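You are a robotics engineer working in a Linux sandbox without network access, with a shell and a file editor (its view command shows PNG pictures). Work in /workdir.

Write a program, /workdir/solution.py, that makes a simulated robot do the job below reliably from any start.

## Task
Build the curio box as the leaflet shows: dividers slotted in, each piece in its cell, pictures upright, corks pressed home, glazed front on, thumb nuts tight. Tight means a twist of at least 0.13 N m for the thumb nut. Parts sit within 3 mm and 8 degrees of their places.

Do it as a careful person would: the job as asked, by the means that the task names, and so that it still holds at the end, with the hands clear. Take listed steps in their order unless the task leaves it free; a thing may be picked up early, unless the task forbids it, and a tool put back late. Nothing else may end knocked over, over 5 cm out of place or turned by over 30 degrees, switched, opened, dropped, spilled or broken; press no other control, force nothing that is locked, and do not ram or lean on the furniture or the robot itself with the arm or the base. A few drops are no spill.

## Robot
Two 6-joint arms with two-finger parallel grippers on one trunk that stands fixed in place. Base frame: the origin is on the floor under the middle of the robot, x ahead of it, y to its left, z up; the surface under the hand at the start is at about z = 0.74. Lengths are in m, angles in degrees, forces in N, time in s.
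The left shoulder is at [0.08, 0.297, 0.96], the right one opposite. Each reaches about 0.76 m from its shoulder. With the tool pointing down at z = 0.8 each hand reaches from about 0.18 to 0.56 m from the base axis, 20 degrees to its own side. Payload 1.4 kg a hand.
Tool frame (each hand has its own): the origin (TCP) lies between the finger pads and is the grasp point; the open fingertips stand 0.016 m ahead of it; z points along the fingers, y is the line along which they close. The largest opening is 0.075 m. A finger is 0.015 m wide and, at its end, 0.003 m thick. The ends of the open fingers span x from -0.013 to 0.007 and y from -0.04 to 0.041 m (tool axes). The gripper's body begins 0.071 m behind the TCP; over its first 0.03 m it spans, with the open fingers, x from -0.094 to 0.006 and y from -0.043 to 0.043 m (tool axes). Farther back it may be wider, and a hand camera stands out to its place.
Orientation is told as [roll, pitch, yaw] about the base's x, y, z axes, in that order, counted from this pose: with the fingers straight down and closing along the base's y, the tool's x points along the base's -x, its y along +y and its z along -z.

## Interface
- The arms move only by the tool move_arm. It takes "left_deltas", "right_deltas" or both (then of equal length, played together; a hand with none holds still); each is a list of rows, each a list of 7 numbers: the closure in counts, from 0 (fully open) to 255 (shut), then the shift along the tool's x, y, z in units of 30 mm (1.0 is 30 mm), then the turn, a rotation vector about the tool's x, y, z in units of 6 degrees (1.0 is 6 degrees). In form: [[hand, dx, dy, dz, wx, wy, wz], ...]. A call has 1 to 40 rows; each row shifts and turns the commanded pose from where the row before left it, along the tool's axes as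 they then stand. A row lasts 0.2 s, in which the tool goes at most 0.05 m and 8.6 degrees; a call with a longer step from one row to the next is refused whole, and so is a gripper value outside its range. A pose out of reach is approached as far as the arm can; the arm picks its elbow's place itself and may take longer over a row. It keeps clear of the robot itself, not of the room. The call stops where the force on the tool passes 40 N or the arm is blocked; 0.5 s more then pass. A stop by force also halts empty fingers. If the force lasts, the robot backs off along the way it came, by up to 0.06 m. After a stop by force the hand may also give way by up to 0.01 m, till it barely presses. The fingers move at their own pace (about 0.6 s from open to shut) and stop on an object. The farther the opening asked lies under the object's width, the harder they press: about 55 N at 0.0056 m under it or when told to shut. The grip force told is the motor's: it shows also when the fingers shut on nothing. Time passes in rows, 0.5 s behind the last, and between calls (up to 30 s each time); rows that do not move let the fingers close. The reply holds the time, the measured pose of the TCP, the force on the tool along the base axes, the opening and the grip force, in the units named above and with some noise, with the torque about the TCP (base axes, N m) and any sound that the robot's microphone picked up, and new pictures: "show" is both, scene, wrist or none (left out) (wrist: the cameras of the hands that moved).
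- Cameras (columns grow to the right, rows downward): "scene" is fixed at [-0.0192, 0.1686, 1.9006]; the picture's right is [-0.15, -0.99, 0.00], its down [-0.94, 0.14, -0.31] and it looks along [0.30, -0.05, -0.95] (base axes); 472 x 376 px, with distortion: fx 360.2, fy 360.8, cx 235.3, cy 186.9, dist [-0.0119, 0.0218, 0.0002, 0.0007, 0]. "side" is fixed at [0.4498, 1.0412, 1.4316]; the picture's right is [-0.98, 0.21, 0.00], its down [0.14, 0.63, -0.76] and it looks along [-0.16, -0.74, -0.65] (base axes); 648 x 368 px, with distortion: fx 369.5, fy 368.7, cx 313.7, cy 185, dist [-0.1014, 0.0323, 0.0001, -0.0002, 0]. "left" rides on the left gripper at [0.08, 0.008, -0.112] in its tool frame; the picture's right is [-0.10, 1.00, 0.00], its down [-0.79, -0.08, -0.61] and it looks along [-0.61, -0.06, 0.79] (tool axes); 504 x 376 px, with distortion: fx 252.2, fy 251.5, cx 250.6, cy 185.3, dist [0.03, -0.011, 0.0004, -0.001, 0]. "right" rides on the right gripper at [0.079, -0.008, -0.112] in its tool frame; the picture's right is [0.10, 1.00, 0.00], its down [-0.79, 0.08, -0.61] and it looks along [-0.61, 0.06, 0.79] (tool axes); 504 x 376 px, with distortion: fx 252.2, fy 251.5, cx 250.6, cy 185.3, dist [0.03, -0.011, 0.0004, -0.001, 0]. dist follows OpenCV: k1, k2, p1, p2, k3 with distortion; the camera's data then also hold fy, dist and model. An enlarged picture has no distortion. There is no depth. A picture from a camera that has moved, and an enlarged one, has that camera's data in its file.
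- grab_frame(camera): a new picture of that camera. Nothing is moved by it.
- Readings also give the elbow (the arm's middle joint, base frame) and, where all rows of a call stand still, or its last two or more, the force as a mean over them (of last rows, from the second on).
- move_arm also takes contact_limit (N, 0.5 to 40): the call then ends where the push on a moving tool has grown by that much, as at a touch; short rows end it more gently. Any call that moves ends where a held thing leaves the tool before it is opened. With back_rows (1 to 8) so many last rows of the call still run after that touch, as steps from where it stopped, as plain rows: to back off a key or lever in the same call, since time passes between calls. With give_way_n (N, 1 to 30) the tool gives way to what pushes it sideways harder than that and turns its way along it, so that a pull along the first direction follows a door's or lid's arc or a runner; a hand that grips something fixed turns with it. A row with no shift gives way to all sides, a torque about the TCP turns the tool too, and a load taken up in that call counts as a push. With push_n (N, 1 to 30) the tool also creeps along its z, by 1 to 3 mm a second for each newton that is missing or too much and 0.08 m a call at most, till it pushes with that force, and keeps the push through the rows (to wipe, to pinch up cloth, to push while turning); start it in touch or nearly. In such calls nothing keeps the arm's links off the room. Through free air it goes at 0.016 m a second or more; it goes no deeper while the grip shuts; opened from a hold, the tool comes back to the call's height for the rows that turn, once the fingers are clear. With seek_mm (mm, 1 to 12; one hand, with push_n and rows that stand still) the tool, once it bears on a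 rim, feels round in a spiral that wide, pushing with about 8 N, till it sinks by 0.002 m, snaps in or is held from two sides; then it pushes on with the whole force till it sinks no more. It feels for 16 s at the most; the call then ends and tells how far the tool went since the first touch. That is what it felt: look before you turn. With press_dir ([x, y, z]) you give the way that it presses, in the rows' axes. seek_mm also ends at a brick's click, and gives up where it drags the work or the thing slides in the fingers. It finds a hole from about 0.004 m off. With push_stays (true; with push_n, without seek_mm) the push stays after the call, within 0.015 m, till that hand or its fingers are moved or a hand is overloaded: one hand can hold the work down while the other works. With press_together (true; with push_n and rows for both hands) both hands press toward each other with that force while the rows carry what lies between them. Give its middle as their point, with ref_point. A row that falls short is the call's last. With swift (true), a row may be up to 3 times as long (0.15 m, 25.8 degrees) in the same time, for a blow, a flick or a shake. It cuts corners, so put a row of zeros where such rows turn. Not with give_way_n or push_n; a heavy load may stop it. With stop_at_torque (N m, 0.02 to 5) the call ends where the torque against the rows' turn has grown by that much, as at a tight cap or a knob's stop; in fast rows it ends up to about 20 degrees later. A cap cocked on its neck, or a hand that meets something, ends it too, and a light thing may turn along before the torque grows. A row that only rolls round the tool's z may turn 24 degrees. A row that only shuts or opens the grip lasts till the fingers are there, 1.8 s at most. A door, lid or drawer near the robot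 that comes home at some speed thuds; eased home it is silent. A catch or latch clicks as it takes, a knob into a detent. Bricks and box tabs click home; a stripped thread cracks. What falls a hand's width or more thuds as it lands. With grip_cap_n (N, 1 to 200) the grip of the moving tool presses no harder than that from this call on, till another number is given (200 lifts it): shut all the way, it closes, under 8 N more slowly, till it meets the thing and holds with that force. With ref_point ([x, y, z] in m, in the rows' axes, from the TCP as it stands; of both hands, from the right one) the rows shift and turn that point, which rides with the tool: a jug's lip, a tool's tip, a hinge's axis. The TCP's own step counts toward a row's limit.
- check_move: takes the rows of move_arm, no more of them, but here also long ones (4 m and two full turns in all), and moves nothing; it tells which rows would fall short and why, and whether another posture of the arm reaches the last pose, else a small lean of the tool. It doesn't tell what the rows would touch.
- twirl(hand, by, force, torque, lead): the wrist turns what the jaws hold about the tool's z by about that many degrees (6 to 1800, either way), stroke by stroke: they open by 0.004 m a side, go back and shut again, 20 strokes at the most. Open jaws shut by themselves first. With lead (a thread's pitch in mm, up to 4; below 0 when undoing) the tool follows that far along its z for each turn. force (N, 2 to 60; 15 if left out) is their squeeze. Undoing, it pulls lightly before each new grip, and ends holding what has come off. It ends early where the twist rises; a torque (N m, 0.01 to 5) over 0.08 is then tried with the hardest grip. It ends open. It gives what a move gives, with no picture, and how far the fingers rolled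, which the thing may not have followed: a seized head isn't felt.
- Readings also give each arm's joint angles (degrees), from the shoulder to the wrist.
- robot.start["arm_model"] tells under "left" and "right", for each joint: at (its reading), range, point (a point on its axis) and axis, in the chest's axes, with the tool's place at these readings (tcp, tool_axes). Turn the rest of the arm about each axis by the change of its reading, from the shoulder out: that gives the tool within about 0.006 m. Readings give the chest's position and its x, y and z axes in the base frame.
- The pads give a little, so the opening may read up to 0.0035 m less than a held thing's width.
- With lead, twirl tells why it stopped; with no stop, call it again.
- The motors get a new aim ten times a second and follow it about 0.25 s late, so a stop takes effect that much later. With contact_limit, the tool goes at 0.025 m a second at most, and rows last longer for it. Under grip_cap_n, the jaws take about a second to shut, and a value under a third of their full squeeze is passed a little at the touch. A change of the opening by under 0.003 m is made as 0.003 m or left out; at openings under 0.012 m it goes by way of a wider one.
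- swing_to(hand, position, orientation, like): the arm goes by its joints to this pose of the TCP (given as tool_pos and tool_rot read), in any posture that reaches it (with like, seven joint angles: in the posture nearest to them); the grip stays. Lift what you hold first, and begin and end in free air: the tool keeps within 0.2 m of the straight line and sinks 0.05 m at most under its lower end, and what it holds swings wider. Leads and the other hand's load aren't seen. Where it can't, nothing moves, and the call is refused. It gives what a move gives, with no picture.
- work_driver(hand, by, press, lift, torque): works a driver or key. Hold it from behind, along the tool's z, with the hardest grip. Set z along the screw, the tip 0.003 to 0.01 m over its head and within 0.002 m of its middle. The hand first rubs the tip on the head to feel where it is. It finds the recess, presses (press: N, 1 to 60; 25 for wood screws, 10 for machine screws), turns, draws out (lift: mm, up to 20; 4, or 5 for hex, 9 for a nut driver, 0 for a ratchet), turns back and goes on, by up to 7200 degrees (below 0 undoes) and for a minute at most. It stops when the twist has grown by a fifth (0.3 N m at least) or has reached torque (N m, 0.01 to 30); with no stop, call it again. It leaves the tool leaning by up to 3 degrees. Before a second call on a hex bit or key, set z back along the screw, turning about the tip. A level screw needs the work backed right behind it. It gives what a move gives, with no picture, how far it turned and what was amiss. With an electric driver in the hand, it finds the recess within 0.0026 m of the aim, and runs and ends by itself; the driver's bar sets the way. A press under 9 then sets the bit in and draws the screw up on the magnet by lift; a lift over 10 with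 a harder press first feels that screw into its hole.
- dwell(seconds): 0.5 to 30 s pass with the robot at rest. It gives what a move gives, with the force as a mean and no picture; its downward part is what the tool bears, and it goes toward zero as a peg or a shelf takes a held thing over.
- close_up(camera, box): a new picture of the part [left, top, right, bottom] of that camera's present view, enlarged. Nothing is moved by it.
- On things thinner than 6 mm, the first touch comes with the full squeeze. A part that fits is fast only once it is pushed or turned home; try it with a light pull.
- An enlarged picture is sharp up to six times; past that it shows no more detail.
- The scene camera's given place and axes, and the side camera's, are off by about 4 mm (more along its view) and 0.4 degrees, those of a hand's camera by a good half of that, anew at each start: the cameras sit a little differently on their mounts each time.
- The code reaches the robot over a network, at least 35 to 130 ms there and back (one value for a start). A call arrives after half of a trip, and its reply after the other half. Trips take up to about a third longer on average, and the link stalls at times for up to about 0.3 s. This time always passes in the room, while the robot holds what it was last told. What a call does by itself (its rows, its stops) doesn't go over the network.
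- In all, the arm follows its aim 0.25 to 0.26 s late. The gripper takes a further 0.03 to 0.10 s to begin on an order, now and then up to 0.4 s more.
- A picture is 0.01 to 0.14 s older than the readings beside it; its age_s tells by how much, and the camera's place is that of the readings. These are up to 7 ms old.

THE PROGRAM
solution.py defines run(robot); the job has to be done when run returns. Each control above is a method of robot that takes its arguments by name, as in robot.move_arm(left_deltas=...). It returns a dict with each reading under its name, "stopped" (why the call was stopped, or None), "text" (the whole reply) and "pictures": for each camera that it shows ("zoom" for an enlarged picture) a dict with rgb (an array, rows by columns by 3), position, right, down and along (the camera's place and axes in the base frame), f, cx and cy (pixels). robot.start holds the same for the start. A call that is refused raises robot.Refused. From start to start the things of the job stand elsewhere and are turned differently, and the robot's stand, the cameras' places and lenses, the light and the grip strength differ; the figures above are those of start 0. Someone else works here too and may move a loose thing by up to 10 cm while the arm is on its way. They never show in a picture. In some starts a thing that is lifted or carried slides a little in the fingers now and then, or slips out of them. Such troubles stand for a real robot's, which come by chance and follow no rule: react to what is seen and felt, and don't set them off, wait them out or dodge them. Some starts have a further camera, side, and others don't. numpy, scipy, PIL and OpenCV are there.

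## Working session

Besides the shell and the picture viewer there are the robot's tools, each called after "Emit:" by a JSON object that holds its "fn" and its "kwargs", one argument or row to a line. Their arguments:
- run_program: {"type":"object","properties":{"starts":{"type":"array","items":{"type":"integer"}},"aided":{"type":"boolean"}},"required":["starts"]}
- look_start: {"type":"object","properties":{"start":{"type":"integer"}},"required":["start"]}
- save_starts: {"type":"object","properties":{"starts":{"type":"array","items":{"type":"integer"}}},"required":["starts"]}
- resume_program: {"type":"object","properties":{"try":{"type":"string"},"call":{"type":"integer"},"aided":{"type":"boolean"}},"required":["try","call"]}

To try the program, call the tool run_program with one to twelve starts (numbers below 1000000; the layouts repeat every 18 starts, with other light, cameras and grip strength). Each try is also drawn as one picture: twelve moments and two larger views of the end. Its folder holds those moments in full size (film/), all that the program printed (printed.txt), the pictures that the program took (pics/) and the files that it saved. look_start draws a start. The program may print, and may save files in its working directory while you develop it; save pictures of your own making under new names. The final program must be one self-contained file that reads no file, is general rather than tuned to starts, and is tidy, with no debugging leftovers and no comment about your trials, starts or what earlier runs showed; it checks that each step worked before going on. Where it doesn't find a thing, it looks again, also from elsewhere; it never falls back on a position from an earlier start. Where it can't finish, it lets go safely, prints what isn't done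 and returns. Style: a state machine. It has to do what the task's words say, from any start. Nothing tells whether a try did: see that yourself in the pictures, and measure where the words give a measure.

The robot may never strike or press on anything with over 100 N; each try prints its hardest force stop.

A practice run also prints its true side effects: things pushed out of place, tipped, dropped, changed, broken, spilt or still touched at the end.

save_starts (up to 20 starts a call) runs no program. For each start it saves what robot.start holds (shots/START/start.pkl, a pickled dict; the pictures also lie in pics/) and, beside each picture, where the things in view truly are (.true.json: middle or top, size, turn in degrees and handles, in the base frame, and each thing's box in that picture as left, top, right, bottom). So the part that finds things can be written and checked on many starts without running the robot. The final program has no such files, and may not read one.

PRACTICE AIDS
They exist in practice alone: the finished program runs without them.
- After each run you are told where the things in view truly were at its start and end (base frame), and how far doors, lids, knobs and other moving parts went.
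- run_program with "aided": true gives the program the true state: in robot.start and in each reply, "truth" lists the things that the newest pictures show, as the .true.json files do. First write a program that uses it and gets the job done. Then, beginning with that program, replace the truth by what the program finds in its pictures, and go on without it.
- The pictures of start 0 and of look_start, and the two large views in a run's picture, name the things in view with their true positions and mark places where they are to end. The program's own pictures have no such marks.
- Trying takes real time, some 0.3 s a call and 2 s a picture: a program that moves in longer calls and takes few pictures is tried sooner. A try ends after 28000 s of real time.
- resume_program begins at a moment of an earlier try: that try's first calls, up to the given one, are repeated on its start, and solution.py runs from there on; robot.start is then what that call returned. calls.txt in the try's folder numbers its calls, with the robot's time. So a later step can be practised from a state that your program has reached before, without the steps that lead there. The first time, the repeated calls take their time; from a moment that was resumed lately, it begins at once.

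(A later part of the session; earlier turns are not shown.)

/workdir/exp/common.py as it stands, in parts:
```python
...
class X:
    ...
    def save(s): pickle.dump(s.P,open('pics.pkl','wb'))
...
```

View /workdir/dev/ends069.png

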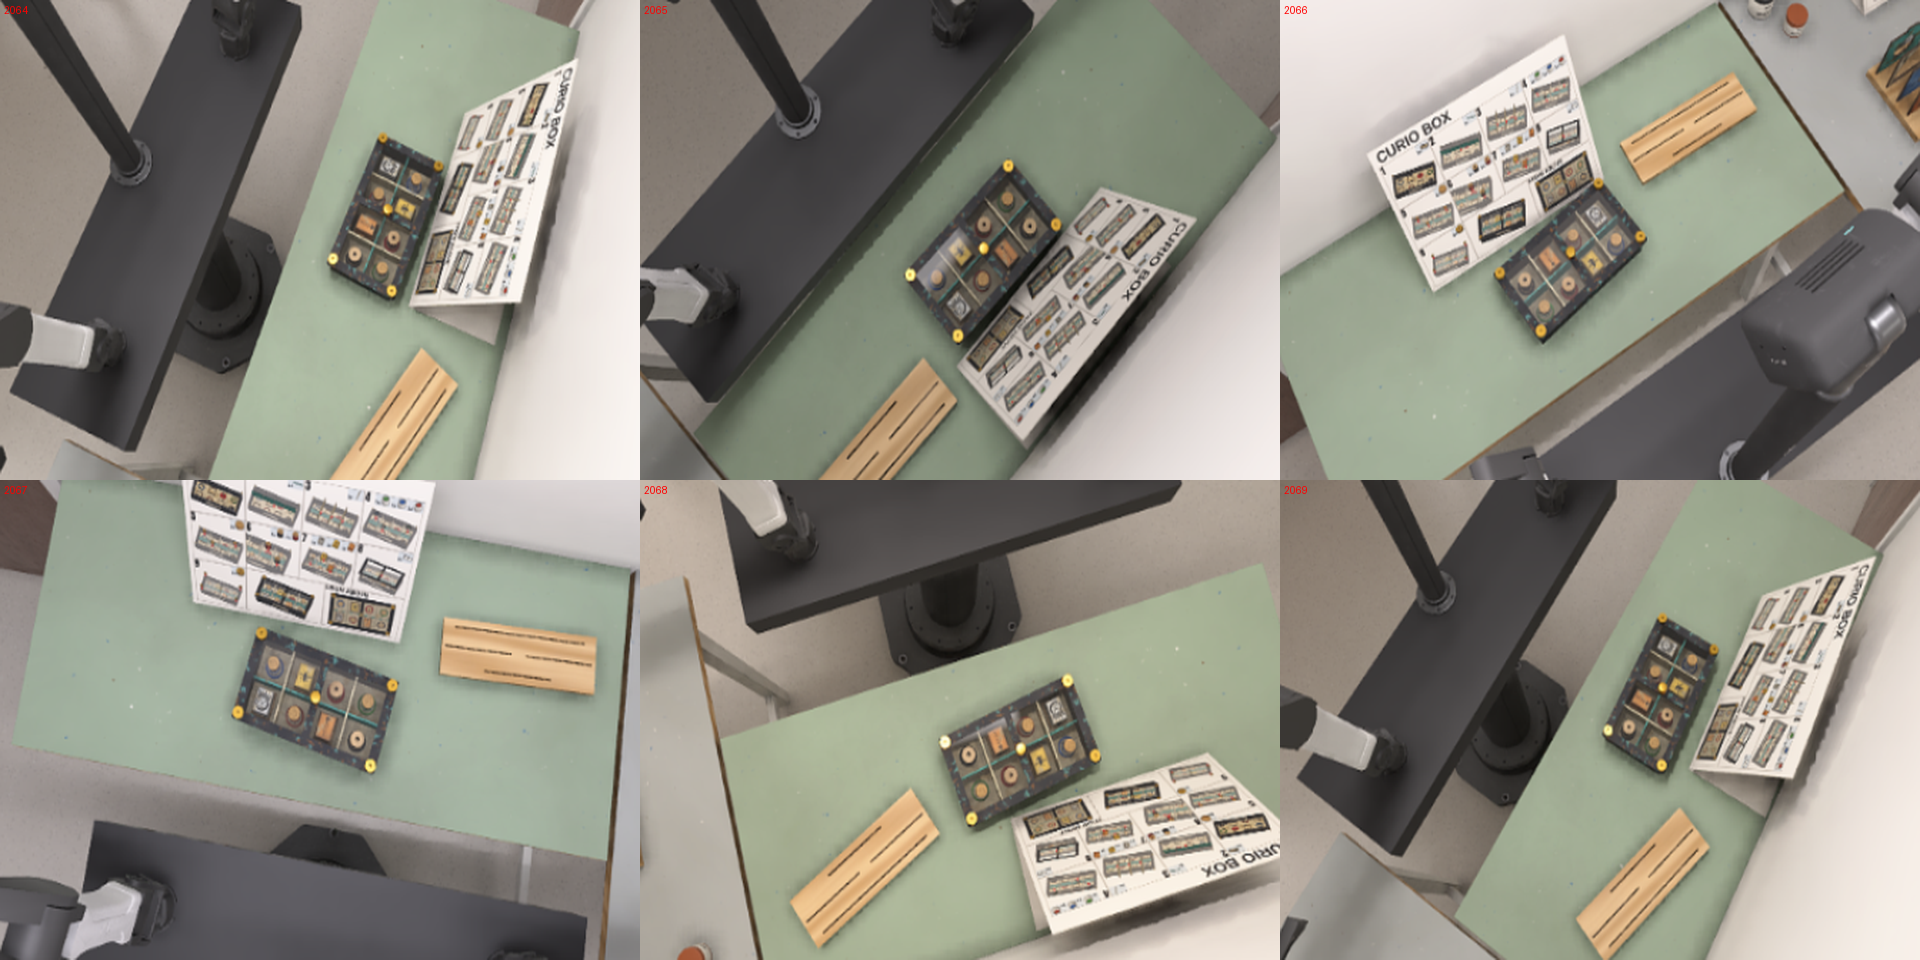

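```bash
cd /workdir; cmp solution.py dev/final_solution.py && echo same; wc -l solution.py; python3 -m py_compile solution.py && echo ok
```

```text
same
2596 solution.py
ok
```

Emit:
{"fn": "run_program", "kwargs": {
  "starts": [2070,2071,2072,2073,2074,2075]
}}

```text
start 2070: the program ran to its end; ended at 2157 s after 1927 calls; force stops 0; side effects: none; picture: runs/070_start2070/film.png
truly, at the start (base frame, m): black curio case middle [0.34, 0.237, 0.769], turned -96.0 degrees; long divider middle [0.501, -0.095, 0.762], turned -90.0 degrees; short divider middle [0.467, -0.015, 0.762], turned -90.0 degrees; short divider middle [0.467, -0.175, 0.762], turned -90.0 degrees; short divider middle [0.433, -0.095, 0.762], turned -90.0 degrees; red pigment jar middle [0.199, 0.138, 0.751], turned -116.0 degrees; blue pigment jar middle [0.271, -0.177, 0.751], turned -17.0 degrees; green pigment jar middle [0.292, -0.305, 0.751], turned -122.0 degrees; red cotton reel middle [0.189, 0.007, 0.755], turned 137.0 degrees; black cotton reel middle [0.343, -0.164, 0.755], turned -175.0 degrees; fish picture block middle [0.322, 0.033, 0.753], turned -164.0 degrees; bee picture block middle [0.585, -0.002, 0.753], turned 110.0 degrees; watch picture block middle [0.367, -0.059, 0.753], turned -81.0 degrees; glazed front middle [0.285, 0.56, 0.753], turned -90.0 degrees; cork stopper middle [0.211, 0.083, 0.748], turned -7.0 degrees; cork stopper middle [0.204, 0.272, 0.748], turned 49.0 degrees
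truly, at the end (base frame, m): black curio case middle [0.338, 0.24, 0.769], turned -95.0 degrees; long divider middle [0.338, 0.24, 0.764], turned -95.0 degrees; short divider middle [0.345, 0.303, 0.764], turned -5.0 degrees; short divider middle [0.332, 0.176, 0.764], turned 175.0 degrees; short divider middle [0.339, 0.24, 0.764], turned -5.0 degrees; red pigment jar middle [0.31, 0.275, 0.758], turned -32.0 degrees; blue pigment jar middle [0.379, 0.333, 0.758], turned 53.0 degrees; green pigment jar middle [0.361, 0.142, 0.758], turned 22.0 degrees; red cotton reel middle [0.368, 0.206, 0.761], turned 175.0 degrees; black cotton reel middle [0.298, 0.148, 0.761], turned -119.0 degrees; fish picture block middle [0.304, 0.212, 0.759], turned -95.0 degrees; bee picture block middle [0.374, 0.269, 0.759], turned -95.0 degrees; watch picture block middle [0.316, 0.339, 0.759], turned -95.0 degrees; glazed front middle [0.339, 0.239, 0.796], turned 85.0 degrees; cork stopper middle [0.31, 0.275, 0.772], turned 15.0 degrees; cork stopper middle [0.361, 0.142, 0.772], turned 27.0 degrees
The curio box is built.

start 2071: the program ran to its end; ended at 2988 s after 2615 calls; force stops 0; side effects: none; picture: runs/070_start2071/film.png
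truly, at the start (base frame, m): black curio case middle [0.492, 0.011, 0.769], turned -91.0 degrees; long divider middle [0.685, -0.329, 0.762], turned -99.0 degrees; short divider middle [0.664, -0.245, 0.762], turned -99.0 degrees; short divider middle [0.64, -0.403, 0.762], turned -99.0 degrees; short divider middle [0.618, -0.318, 0.762], turned -99.0 degrees; red pigment jar middle [0.36, -0.479, 0.751], turned 126.0 degrees; blue pigment jar middle [0.368, 0.02, 0.751], turned -31.0 degrees; green pigment jar middle [0.337, -0.392, 0.751], turned 176.0 degrees; red cotton reel middle [0.518, -0.185, 0.755], turned 83.0 degrees; black cotton reel middle [0.354, -0.227, 0.755], turned -13.0 degrees; fish picture block middle [0.465, -0.174, 0.753], turned 86.0 degrees; bee picture block middle [0.499, -0.348, 0.753], turned -162.0 degrees; watch picture block middle [0.42, -0.24, 0.753], turned -70.0 degrees; glazed front middle [0.434, 0.337, 0.753], turned -87.0 degrees; cork stopper middle [0.518, -0.278, 0.748], turned -124.0 degrees; cork stopper middle [0.41, -0.358, 0.748], turned 156.0 degrees
truly, at the end (base frame, m): black curio case middle [0.493, 0.01, 0.769], turned -91.0 degrees; long divider middle [0.493, 0.01, 0.764], turned -91.0 degrees; short divider middle [0.492, -0.054, 0.764], turned 179.0 degrees; short divider middle [0.493, 0.01, 0.764], turned 179.0 degrees; short divider middle [0.494, 0.074, 0.764], turned 179.0 degrees; blue pigment jar middle [0.528, 0.105, 0.758], turned 29.0 degrees; red cotton reel middle [0.525, -0.022, 0.761], turned 69.0 degrees; black cotton reel middle [0.459, -0.085, 0.761], turned 79.0 degrees; fish picture block middle [0.461, -0.022, 0.759], turned -91.0 degrees; bee picture block middle [0.525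, 0.042, 0.759], turned -91.0 degrees; watch picture block middle [0.463, 0.107, 0.759], turned -91.0 degrees; glazed front middle [0.494, 0.01, 0.796], turned 89.0 degrees; cork stopper middle [0.461, 0.043, 0.772], turned -80.0 degrees; cork stopper middle [0.523, -0.086, 0.772], turned -174.0 degrees; cork stopper middle [0.528, 0.105, 0.772], turned 176.0 degrees; thumb nut middle [0.562, 0.14, 0.794], turned -74.0 degrees
watch block: it doesn't go in
watch block: the right arm stopped: stopped in row 11 (right hand): the held thing left the tool; the commanded pose is now the measured one
fish block: it doesn't go in
The curio box is built.

start 2072: the program ran to its end; ended at 2194 s after 1954 calls; force stops 0; side effects: none; picture: runs/070_start2072/film.png
truly, at the start (base frame, m): black curio case middle [0.401, 0.146, 0.769], turned -90.0 degrees; long divider middle [0.551, -0.195, 0.762], turned -90.0 degrees; short divider middle [0.517, -0.115, 0.762], turned -90.0 degrees; short divider middle [0.517, -0.275, 0.762], turned -90.0 degrees; short divider middle [0.483, -0.195, 0.762], turned -90.0 degrees; red pigment jar middle [0.262, 0.016, 0.751], turned -115.0 degrees; blue pigment jar middle [0.617, -0.306, 0.751], turned 141.0 degrees; green pigment jar middle [0.261, -0.293, 0.751], turned -92.0 degrees; red cotton reel middle [0.322, -0.086, 0.755], turned -12.0 degrees; black cotton reel middle [0.238, -0.227, 0.755], turned -1.0 degrees; fish picture block middle [0.386, -0.096, 0.753], turned -7.0 degrees; bee picture block middle [0.635, -0.077, 0.753], turned -47.0 degrees; watch picture block middle [0.418, -0.369, 0.753], turned -19.0 degrees; glazed front middle [0.33, 0.453, 0.753], turned -89.0 degrees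; cork stopper middle [0.332, -0.138, 0.748], turned 33.0 degrees; cork stopper middle [0.431, -0.192, 0.748], turned -149.0 degrees
truly, at the end (base frame, m): black curio case middle [0.4, 0.147, 0.769], turned -90.0 degrees; long divider middle [0.4, 0.147, 0.764], turned -90.0 degrees; short divider middle [0.4, 0.147, 0.764], turned -180.0 degrees; short divider middle [0.4, 0.083, 0.764], turned -180.0 degrees; short divider middle [0.4, 0.211, 0.764], turned 0.0 degrees; red pigment jar middle [0.368, 0.18, 0.758], turned -55.0 degrees; blue pigment jar middle [0.432, 0.243, 0.758], turned -131.0 degrees; green pigment jar middle [0.432, 0.051, 0.758], turned -92.0 degrees; red cotton reel middle [0.432, 0.115, 0.761], turned 50.0 degrees; black cotton reel middle [0.368, 0.052, 0.761], turned -90.0 degrees; fish picture block middle [0.367, 0.115, 0.759], turned -90.0 degrees; bee picture block middle [0.432, 0.18, 0.759], turned -90.0 degrees; watch picture block middle [0.368, 0.243, 0.759], turned -90.0 degrees; glazed front middle [0.401, 0.148, 0.796], turned 90.0 degrees; cork stopper middle [0.432, 0.243, 0.772], turned 93.0 degrees; cork stopper middle [0.368, 0.18, 0.772], turned -105.0 degrees
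The curio box is built.

start 2073: the program ran to its end; ended at 2658 s after 2320 calls; force stops 0; side effects: none; picture: runs/070_start2073/film.png
truly, at the start (base frame, m): black curio case middle [0.453, 0.036, 0.769], turned -97.0 degrees; long divider middle [0.645, -0.341, 0.762], turned -90.0 degrees; short divider middle [0.611, -0.261, 0.762], turned -90.0 degrees; short divider middle [0.611, -0.421, 0.762], turned -90.0 degrees; short divider middle [0.577, -0.342, 0.762], turned -90.0 degrees; red pigment jar middle [0.383, -0.154, 0.751], turned 0.0 degrees; blue pigment jar middle [0.438, -0.166, 0.751], turned -58.0 degrees; green pigment jar middle [0.451, -0.406, 0.751], turned 170.0 degrees; red cotton reel middle [0.497, -0.222, 0.755], turned -67.0 degrees; black cotton reel middle [0.493, -0.154, 0.755], turned 38.0 degrees; fish picture block middle [0.723, -0.283, 0.753], turned -20.0 degrees; bee picture block middle [0.426, -0.33, 0.753], turned 118.0 degrees; watch picture block middle [0.484, -0.348, 0.753], turned -178.0 degrees; glazed front middle [0.426, 0.37, 0.753], turned -92.0 degrees; cork stopper middle [0.386, -0.21, 0.748], turned 67.0 degrees; cork stopper middle [0.328, -0.079, 0.748], turned -18.0 degrees
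truly, at the end (base frame, m): black curio case middle [0.45, 0.037, 0.769], turned -96.0 degrees; long divider middle [0.45, 0.037, 0.764], turned 84.0 degrees; short divider middle [0.45, 0.037, 0.764], turned -6.0 degrees; short divider middle [0.444, -0.027, 0.764], turned -6.0 degrees; short divider middle [0.457, 0.1, 0.764], turned -6.0 degrees; red pigment jar middle [0.422, 0.072, 0.758], turned 55.0 degrees; blue pigment jar middle [0.493, 0.129, 0.758], turned -4.0 degrees; green pigment jar middle [0.472, -0.061, 0.758], turned 180.0 degrees; red cotton reel middle [0.479, 0.002, 0.761], turned -42.0 degrees; black cotton reel middle [0.409, -0.055, 0.761], turned 87.0 degrees; fish picture block middle [0.415, 0.009, 0.759], turned -96.0 degrees; bee picture block middle [0.486, 0.065, 0.759], turned -96.0 degrees; watch picture block middle [0.428, 0.135, 0.759], turned -96.0 degrees; glazed front middle [0.45, 0.037, 0.796], turned 84.0 degrees; cork stopper middle [0.472, -0.061, 0.772], turned 90.0 degrees; cork stopper middle [0.493, 0.129, 0.772], turned 36.0 degrees
The curio box is built.

start 2074: the program ran to its end; ended at 1627 s after 915 calls; force stops 0; side effects: none; picture: runs/070_start2074/film.png
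truly, at the start (base frame, m): black curio case middle [0.522, 0.135, 0.769], turned -89.0 degrees; long divider middle [0.713, -0.172, 0.762], turned -83.0 degrees; short divider middle [0.669, -0.097, 0.762], turned -83.0 degrees; short divider middle [0.689, -0.256, 0.762], turned -83.0 degrees; short divider middle [0.645, -0.181, 0.762], turned -83.0 degrees; red pigment jar middle [0.411, 0.155, 0.751], turned 84.0 degrees; blue pigment jar middle [0.357, -0.145, 0.751], turned 59.0 degrees; green pigment jar middle [0.551, -0.33, 0.751], turned -77.0 degrees; red cotton reel middle [0.403, -0.264, 0.755], turned -17.0 degrees; black cotton reel middle [0.538, -0.231, 0.755], turned -163.0 degrees; fish picture block middle [0.496, -0.063, 0.753], turned -65.0 degrees; bee picture block middle [0.786, -0.138, 0.753], turned 161.0 degrees; watch picture block middle [0.494, -0.153, 0.753], turned 55.0 degrees; glazed front middle [0.478, 0.522, 0.753], turned -91.0 degrees; cork stopper middle [0.559, -0.185, 0.748], turned -151.0 degrees; cork stopper middle [0.4, -0.059, 0.748], turned 110.0 degrees
truly, at the end (base frame, m): black curio case middle [0.522, 0.135, 0.769], turned -89.0 degrees; long divider middle [0.65, -0.204, 0.755], turned -114.0 degrees; short divider middle [0.671, -0.104, 0.763], turned -114.0 degrees; short divider middle [0.607, -0.25, 0.763], turned -114.0 degrees; short divider middle [0.61, -0.163, 0.762], turned -114.0 degrees; red pigment jar middle [0.422, 0.252, 0.751], turned 82.0 degrees; blue pigment jar middle [0.357, -0.145, 0.751], turned 59.0 degrees; green pigment jar middle [0.551, -0.33, 0.751], turned -77.0 degrees; red cotton reel middle [0.403, -0.264, 0.755], turned -17.0 degrees; black cotton reel middle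 [0.538, -0.231, 0.755], turned -163.0 degrees; fish picture block middle [0.496, -0.063, 0.753], turned -65.0 degrees; bee picture block middle [0.786, -0.138, 0.753], turned 161.0 degrees; watch picture block middle [0.494, -0.153, 0.753], turned 55.0 degrees; glazed front middle [0.478, 0.522, 0.753], turned -91.0 degrees; cork stopper middle [0.559, -0.185, 0.748], turned -151.0 degrees; cork stopper middle [0.4, -0.059, 0.748], turned 110.0 degrees
long divider: the right arm stopped: stopped in row 4 (right hand): the held thing left the tool; the commanded pose is now the measured one
Not done: long divider, short divider, short divider, short divider, blue jar, red jar, green jar, cork, cork, cork, red reel, black reel, watch block, bee block, fish block, glazed front, thumb nut, thumb nut, thumb nut, thumb nut

start 2075: the program ran to its end; ended at 2516 s after 2276 calls; force stops 1, the hardest at 44 N; side effects: none; picture: runs/070_start2075/film.png
truly, at the start (base frame, m): black curio case middle [0.498, 0.091, 0.769], turned -90.0 degrees; long divider middle [0.642, -0.26, 0.762], turned -89.0 degrees; short divider middle [0.606, -0.181, 0.762], turned -89.0 degrees; short divider middle [0.609, -0.341, 0.762], turned -89.0 degrees; short divider middle [0.574, -0.261, 0.762], turned -89.0 degrees; red pigment jar middle [0.461, -0.345, 0.751], turned 47.0 degrees; blue pigment jar middle [0.362, 0.075, 0.751], turned 46.0 degrees; green pigment jar middle [0.751, -0.175, 0.751], turned -155.0 degrees; red cotton reel middle [0.39, -0.249, 0.755], turned 129.0 degrees; black cotton reel middle [0.362, -0.371, 0.755], turned -178.0 degrees; fish picture block middle [0.359, -0.009, 0.753], turned 78.0 degrees; bee picture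 block middle [0.7, -0.367, 0.753], turned -109.0 degrees; watch picture block middle [0.467, -0.428, 0.753], turned -23.0 degrees; glazed front middle [0.431, 0.418, 0.753], turned -91.0 degrees; cork stopper middle [0.444, -0.096, 0.748], turned -72.0 degrees; cork stopper middle [0.384, -0.316, 0.748], turned -100.0 degrees
truly, at the end (base frame, m): black curio case middle [0.494, 0.092, 0.769], turned -89.0 degrees; long divider middle [0.494, 0.093, 0.764], turned -89.0 degrees; short divider middle [0.495, 0.028, 0.764], turned -179.0 degrees; short divider middle [0.494, 0.092, 0.764], turned -179.0 degrees; short divider middle [0.494, 0.156, 0.764], turned -179.0 degrees; red pigment jar middle [0.463, 0.124, 0.758], turned -177.0 degrees; blue pigment jar middle [0.526, 0.188, 0.758], turned 91.0 degrees; green pigment jar middle [0.528, -0.003, 0.758], turned -167.0 degrees; red cotton reel middle [0.527, 0.061, 0.761], turned -147.0 degrees; black cotton reel middle [0.463, -0.003, 0.761], turned -163.0 degrees; fish picture block middle [0.462, 0.06, 0.759], turned -89.0 degrees; bee picture block middle [0.526, 0.125, 0.759], turned -89.0 degrees; watch picture block middle [0.462, 0.188, 0.759], turned -89.0 degrees; glazed front middle [0.495, 0.093, 0.796], turned 91.0 degrees; cork stopper middle [0.526, 0.188, 0.772], turned -26.0 degrees; cork stopper middle [0.528, -0.003, 0.772], turned -24.0 degrees
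thumb nut: the left arm stopped: stopped in row 3 (left hand): the force on the tool passed its limit at 44 N (the readings are from after the stop); the commanded pose is now the measured one
The curio box is built.
```

```bash
cd /workdir; python3 - <<'E'
import glob
from PIL import Image, ImageDraw
ims=[]
for s in range(2070,2076):
    fs=sorted(glob.glob(f'runs/070_start{s}/film/*.png'))
    im=Image.open(fs[-1]).convert('RGB'); im.thumbnail((660,500))
    ImageDraw.Draw(im).text((5,5),str(s),fill=(255,255,0)); ims.append(im)
w=max(i.width for i in ims);h=max(i.height for i in ims)
M=Image.new('RGB',(3*w,2*h))
for k,i in enumerate(ims): M.paste(i,((k%3)*w,(k//3)*h))
M.save('dev/ends070.png')
E
cat runs/070_start2074/printed.txt | tail -20; cmp solution.py dev/final_solution.py && echo same
```

```text
long divider: the right arm stopped: stopped in row 4 (right hand): the held thing left the tool; the commanded pose is now the measured one
Not done: long divider, short divider, short divider, short divider, blue jar, red jar, green jar, cork, cork, cork, red reel, black reel, watch block, bee block, fish block, glazed front, thumb nut, thumb nut, thumb nut, thumb nut
same
```

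View /workdir/dev/ends070.png

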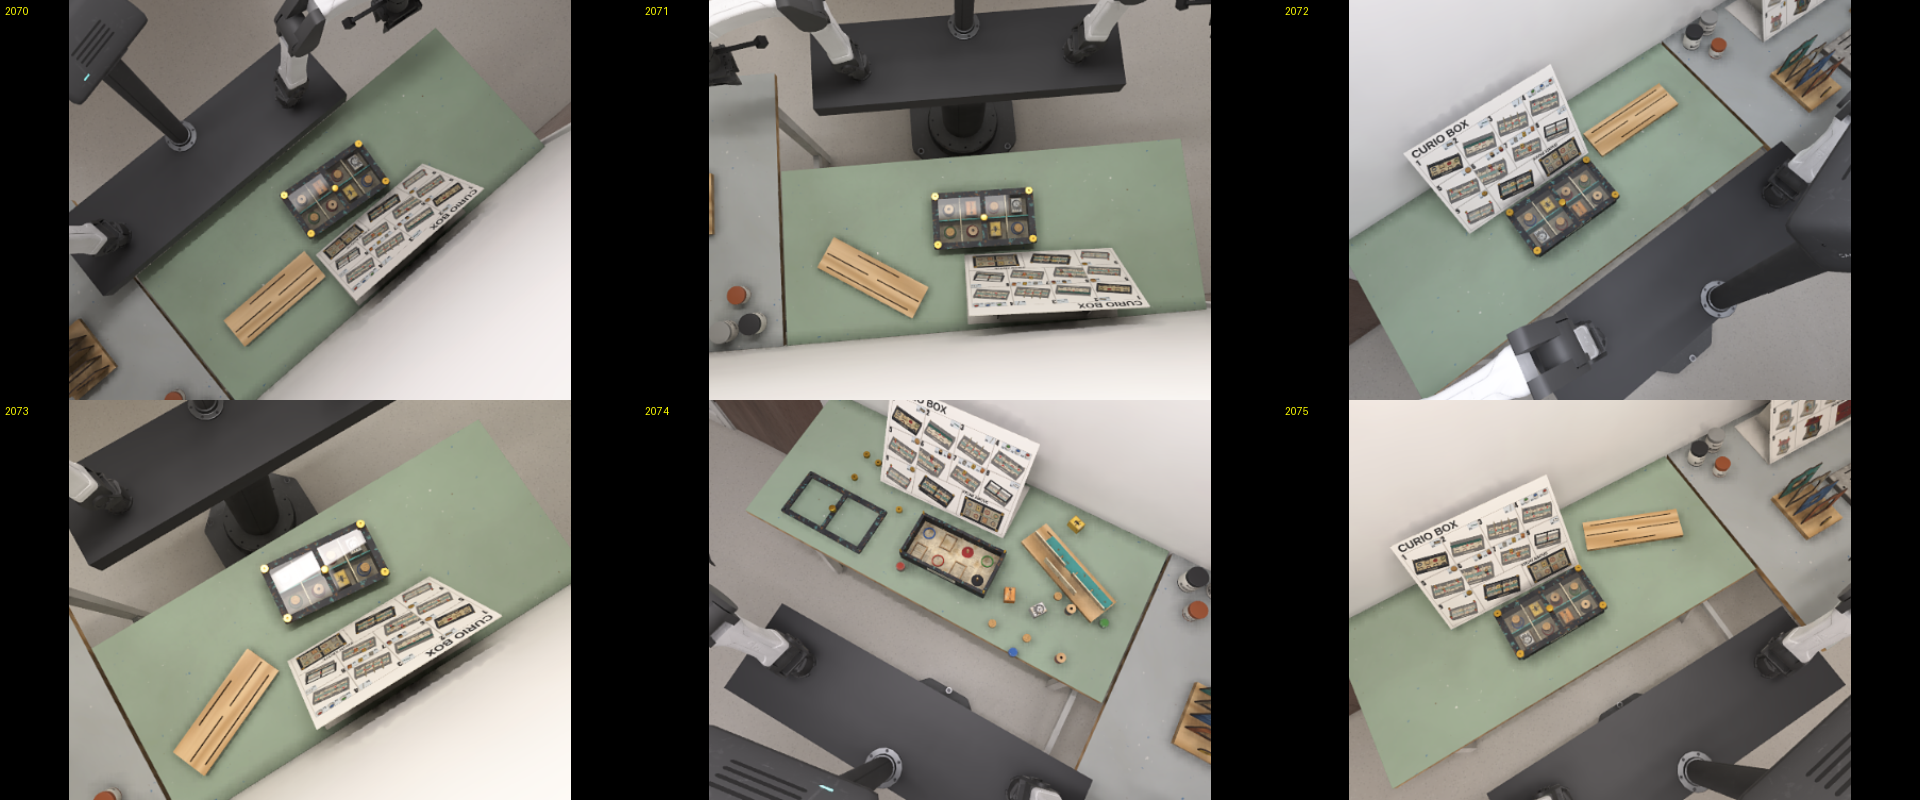

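View /workdir/runs/070_start2074/film.png

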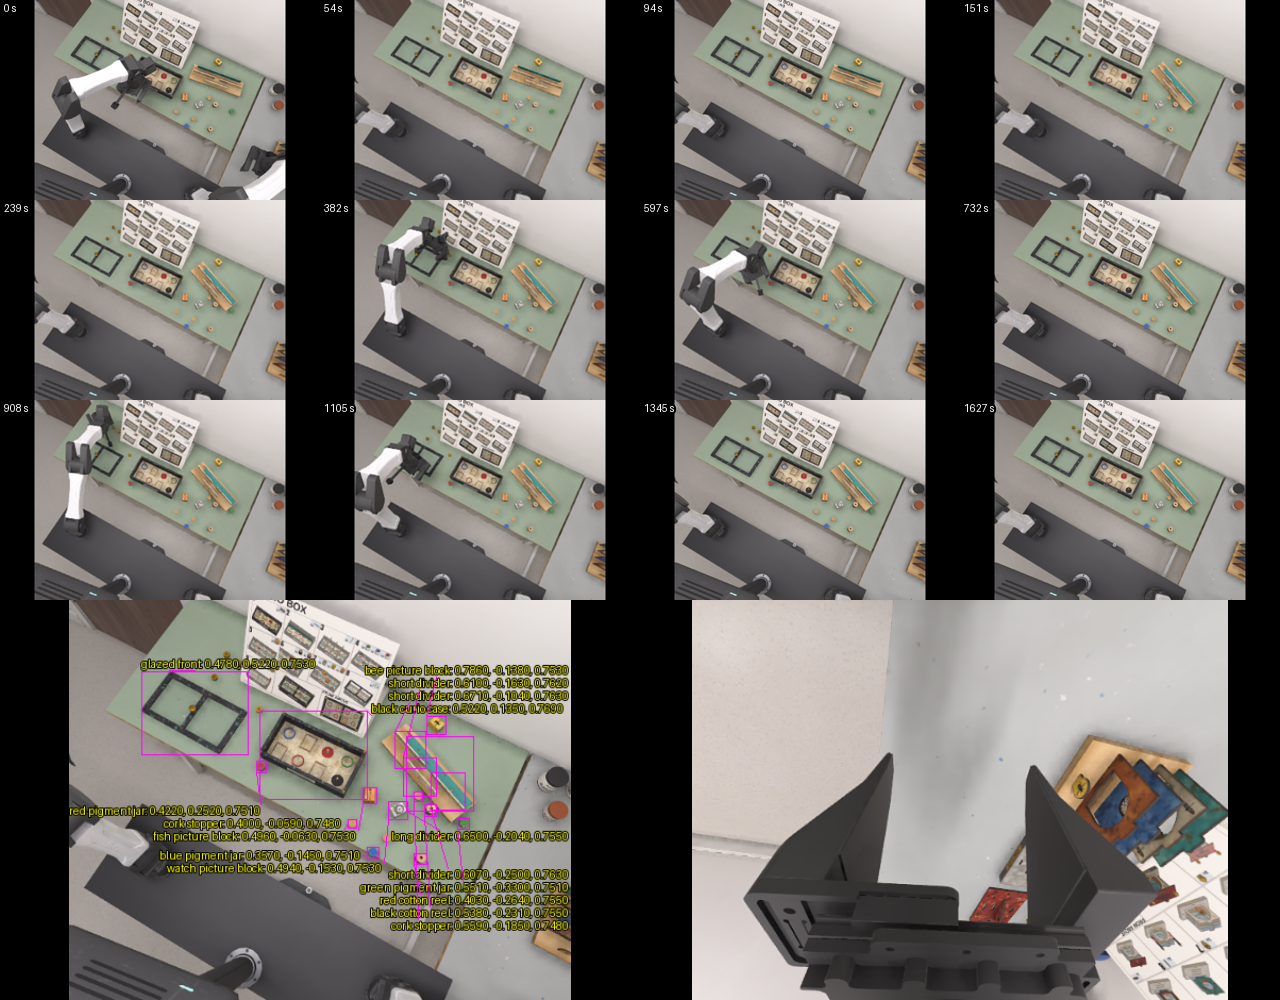

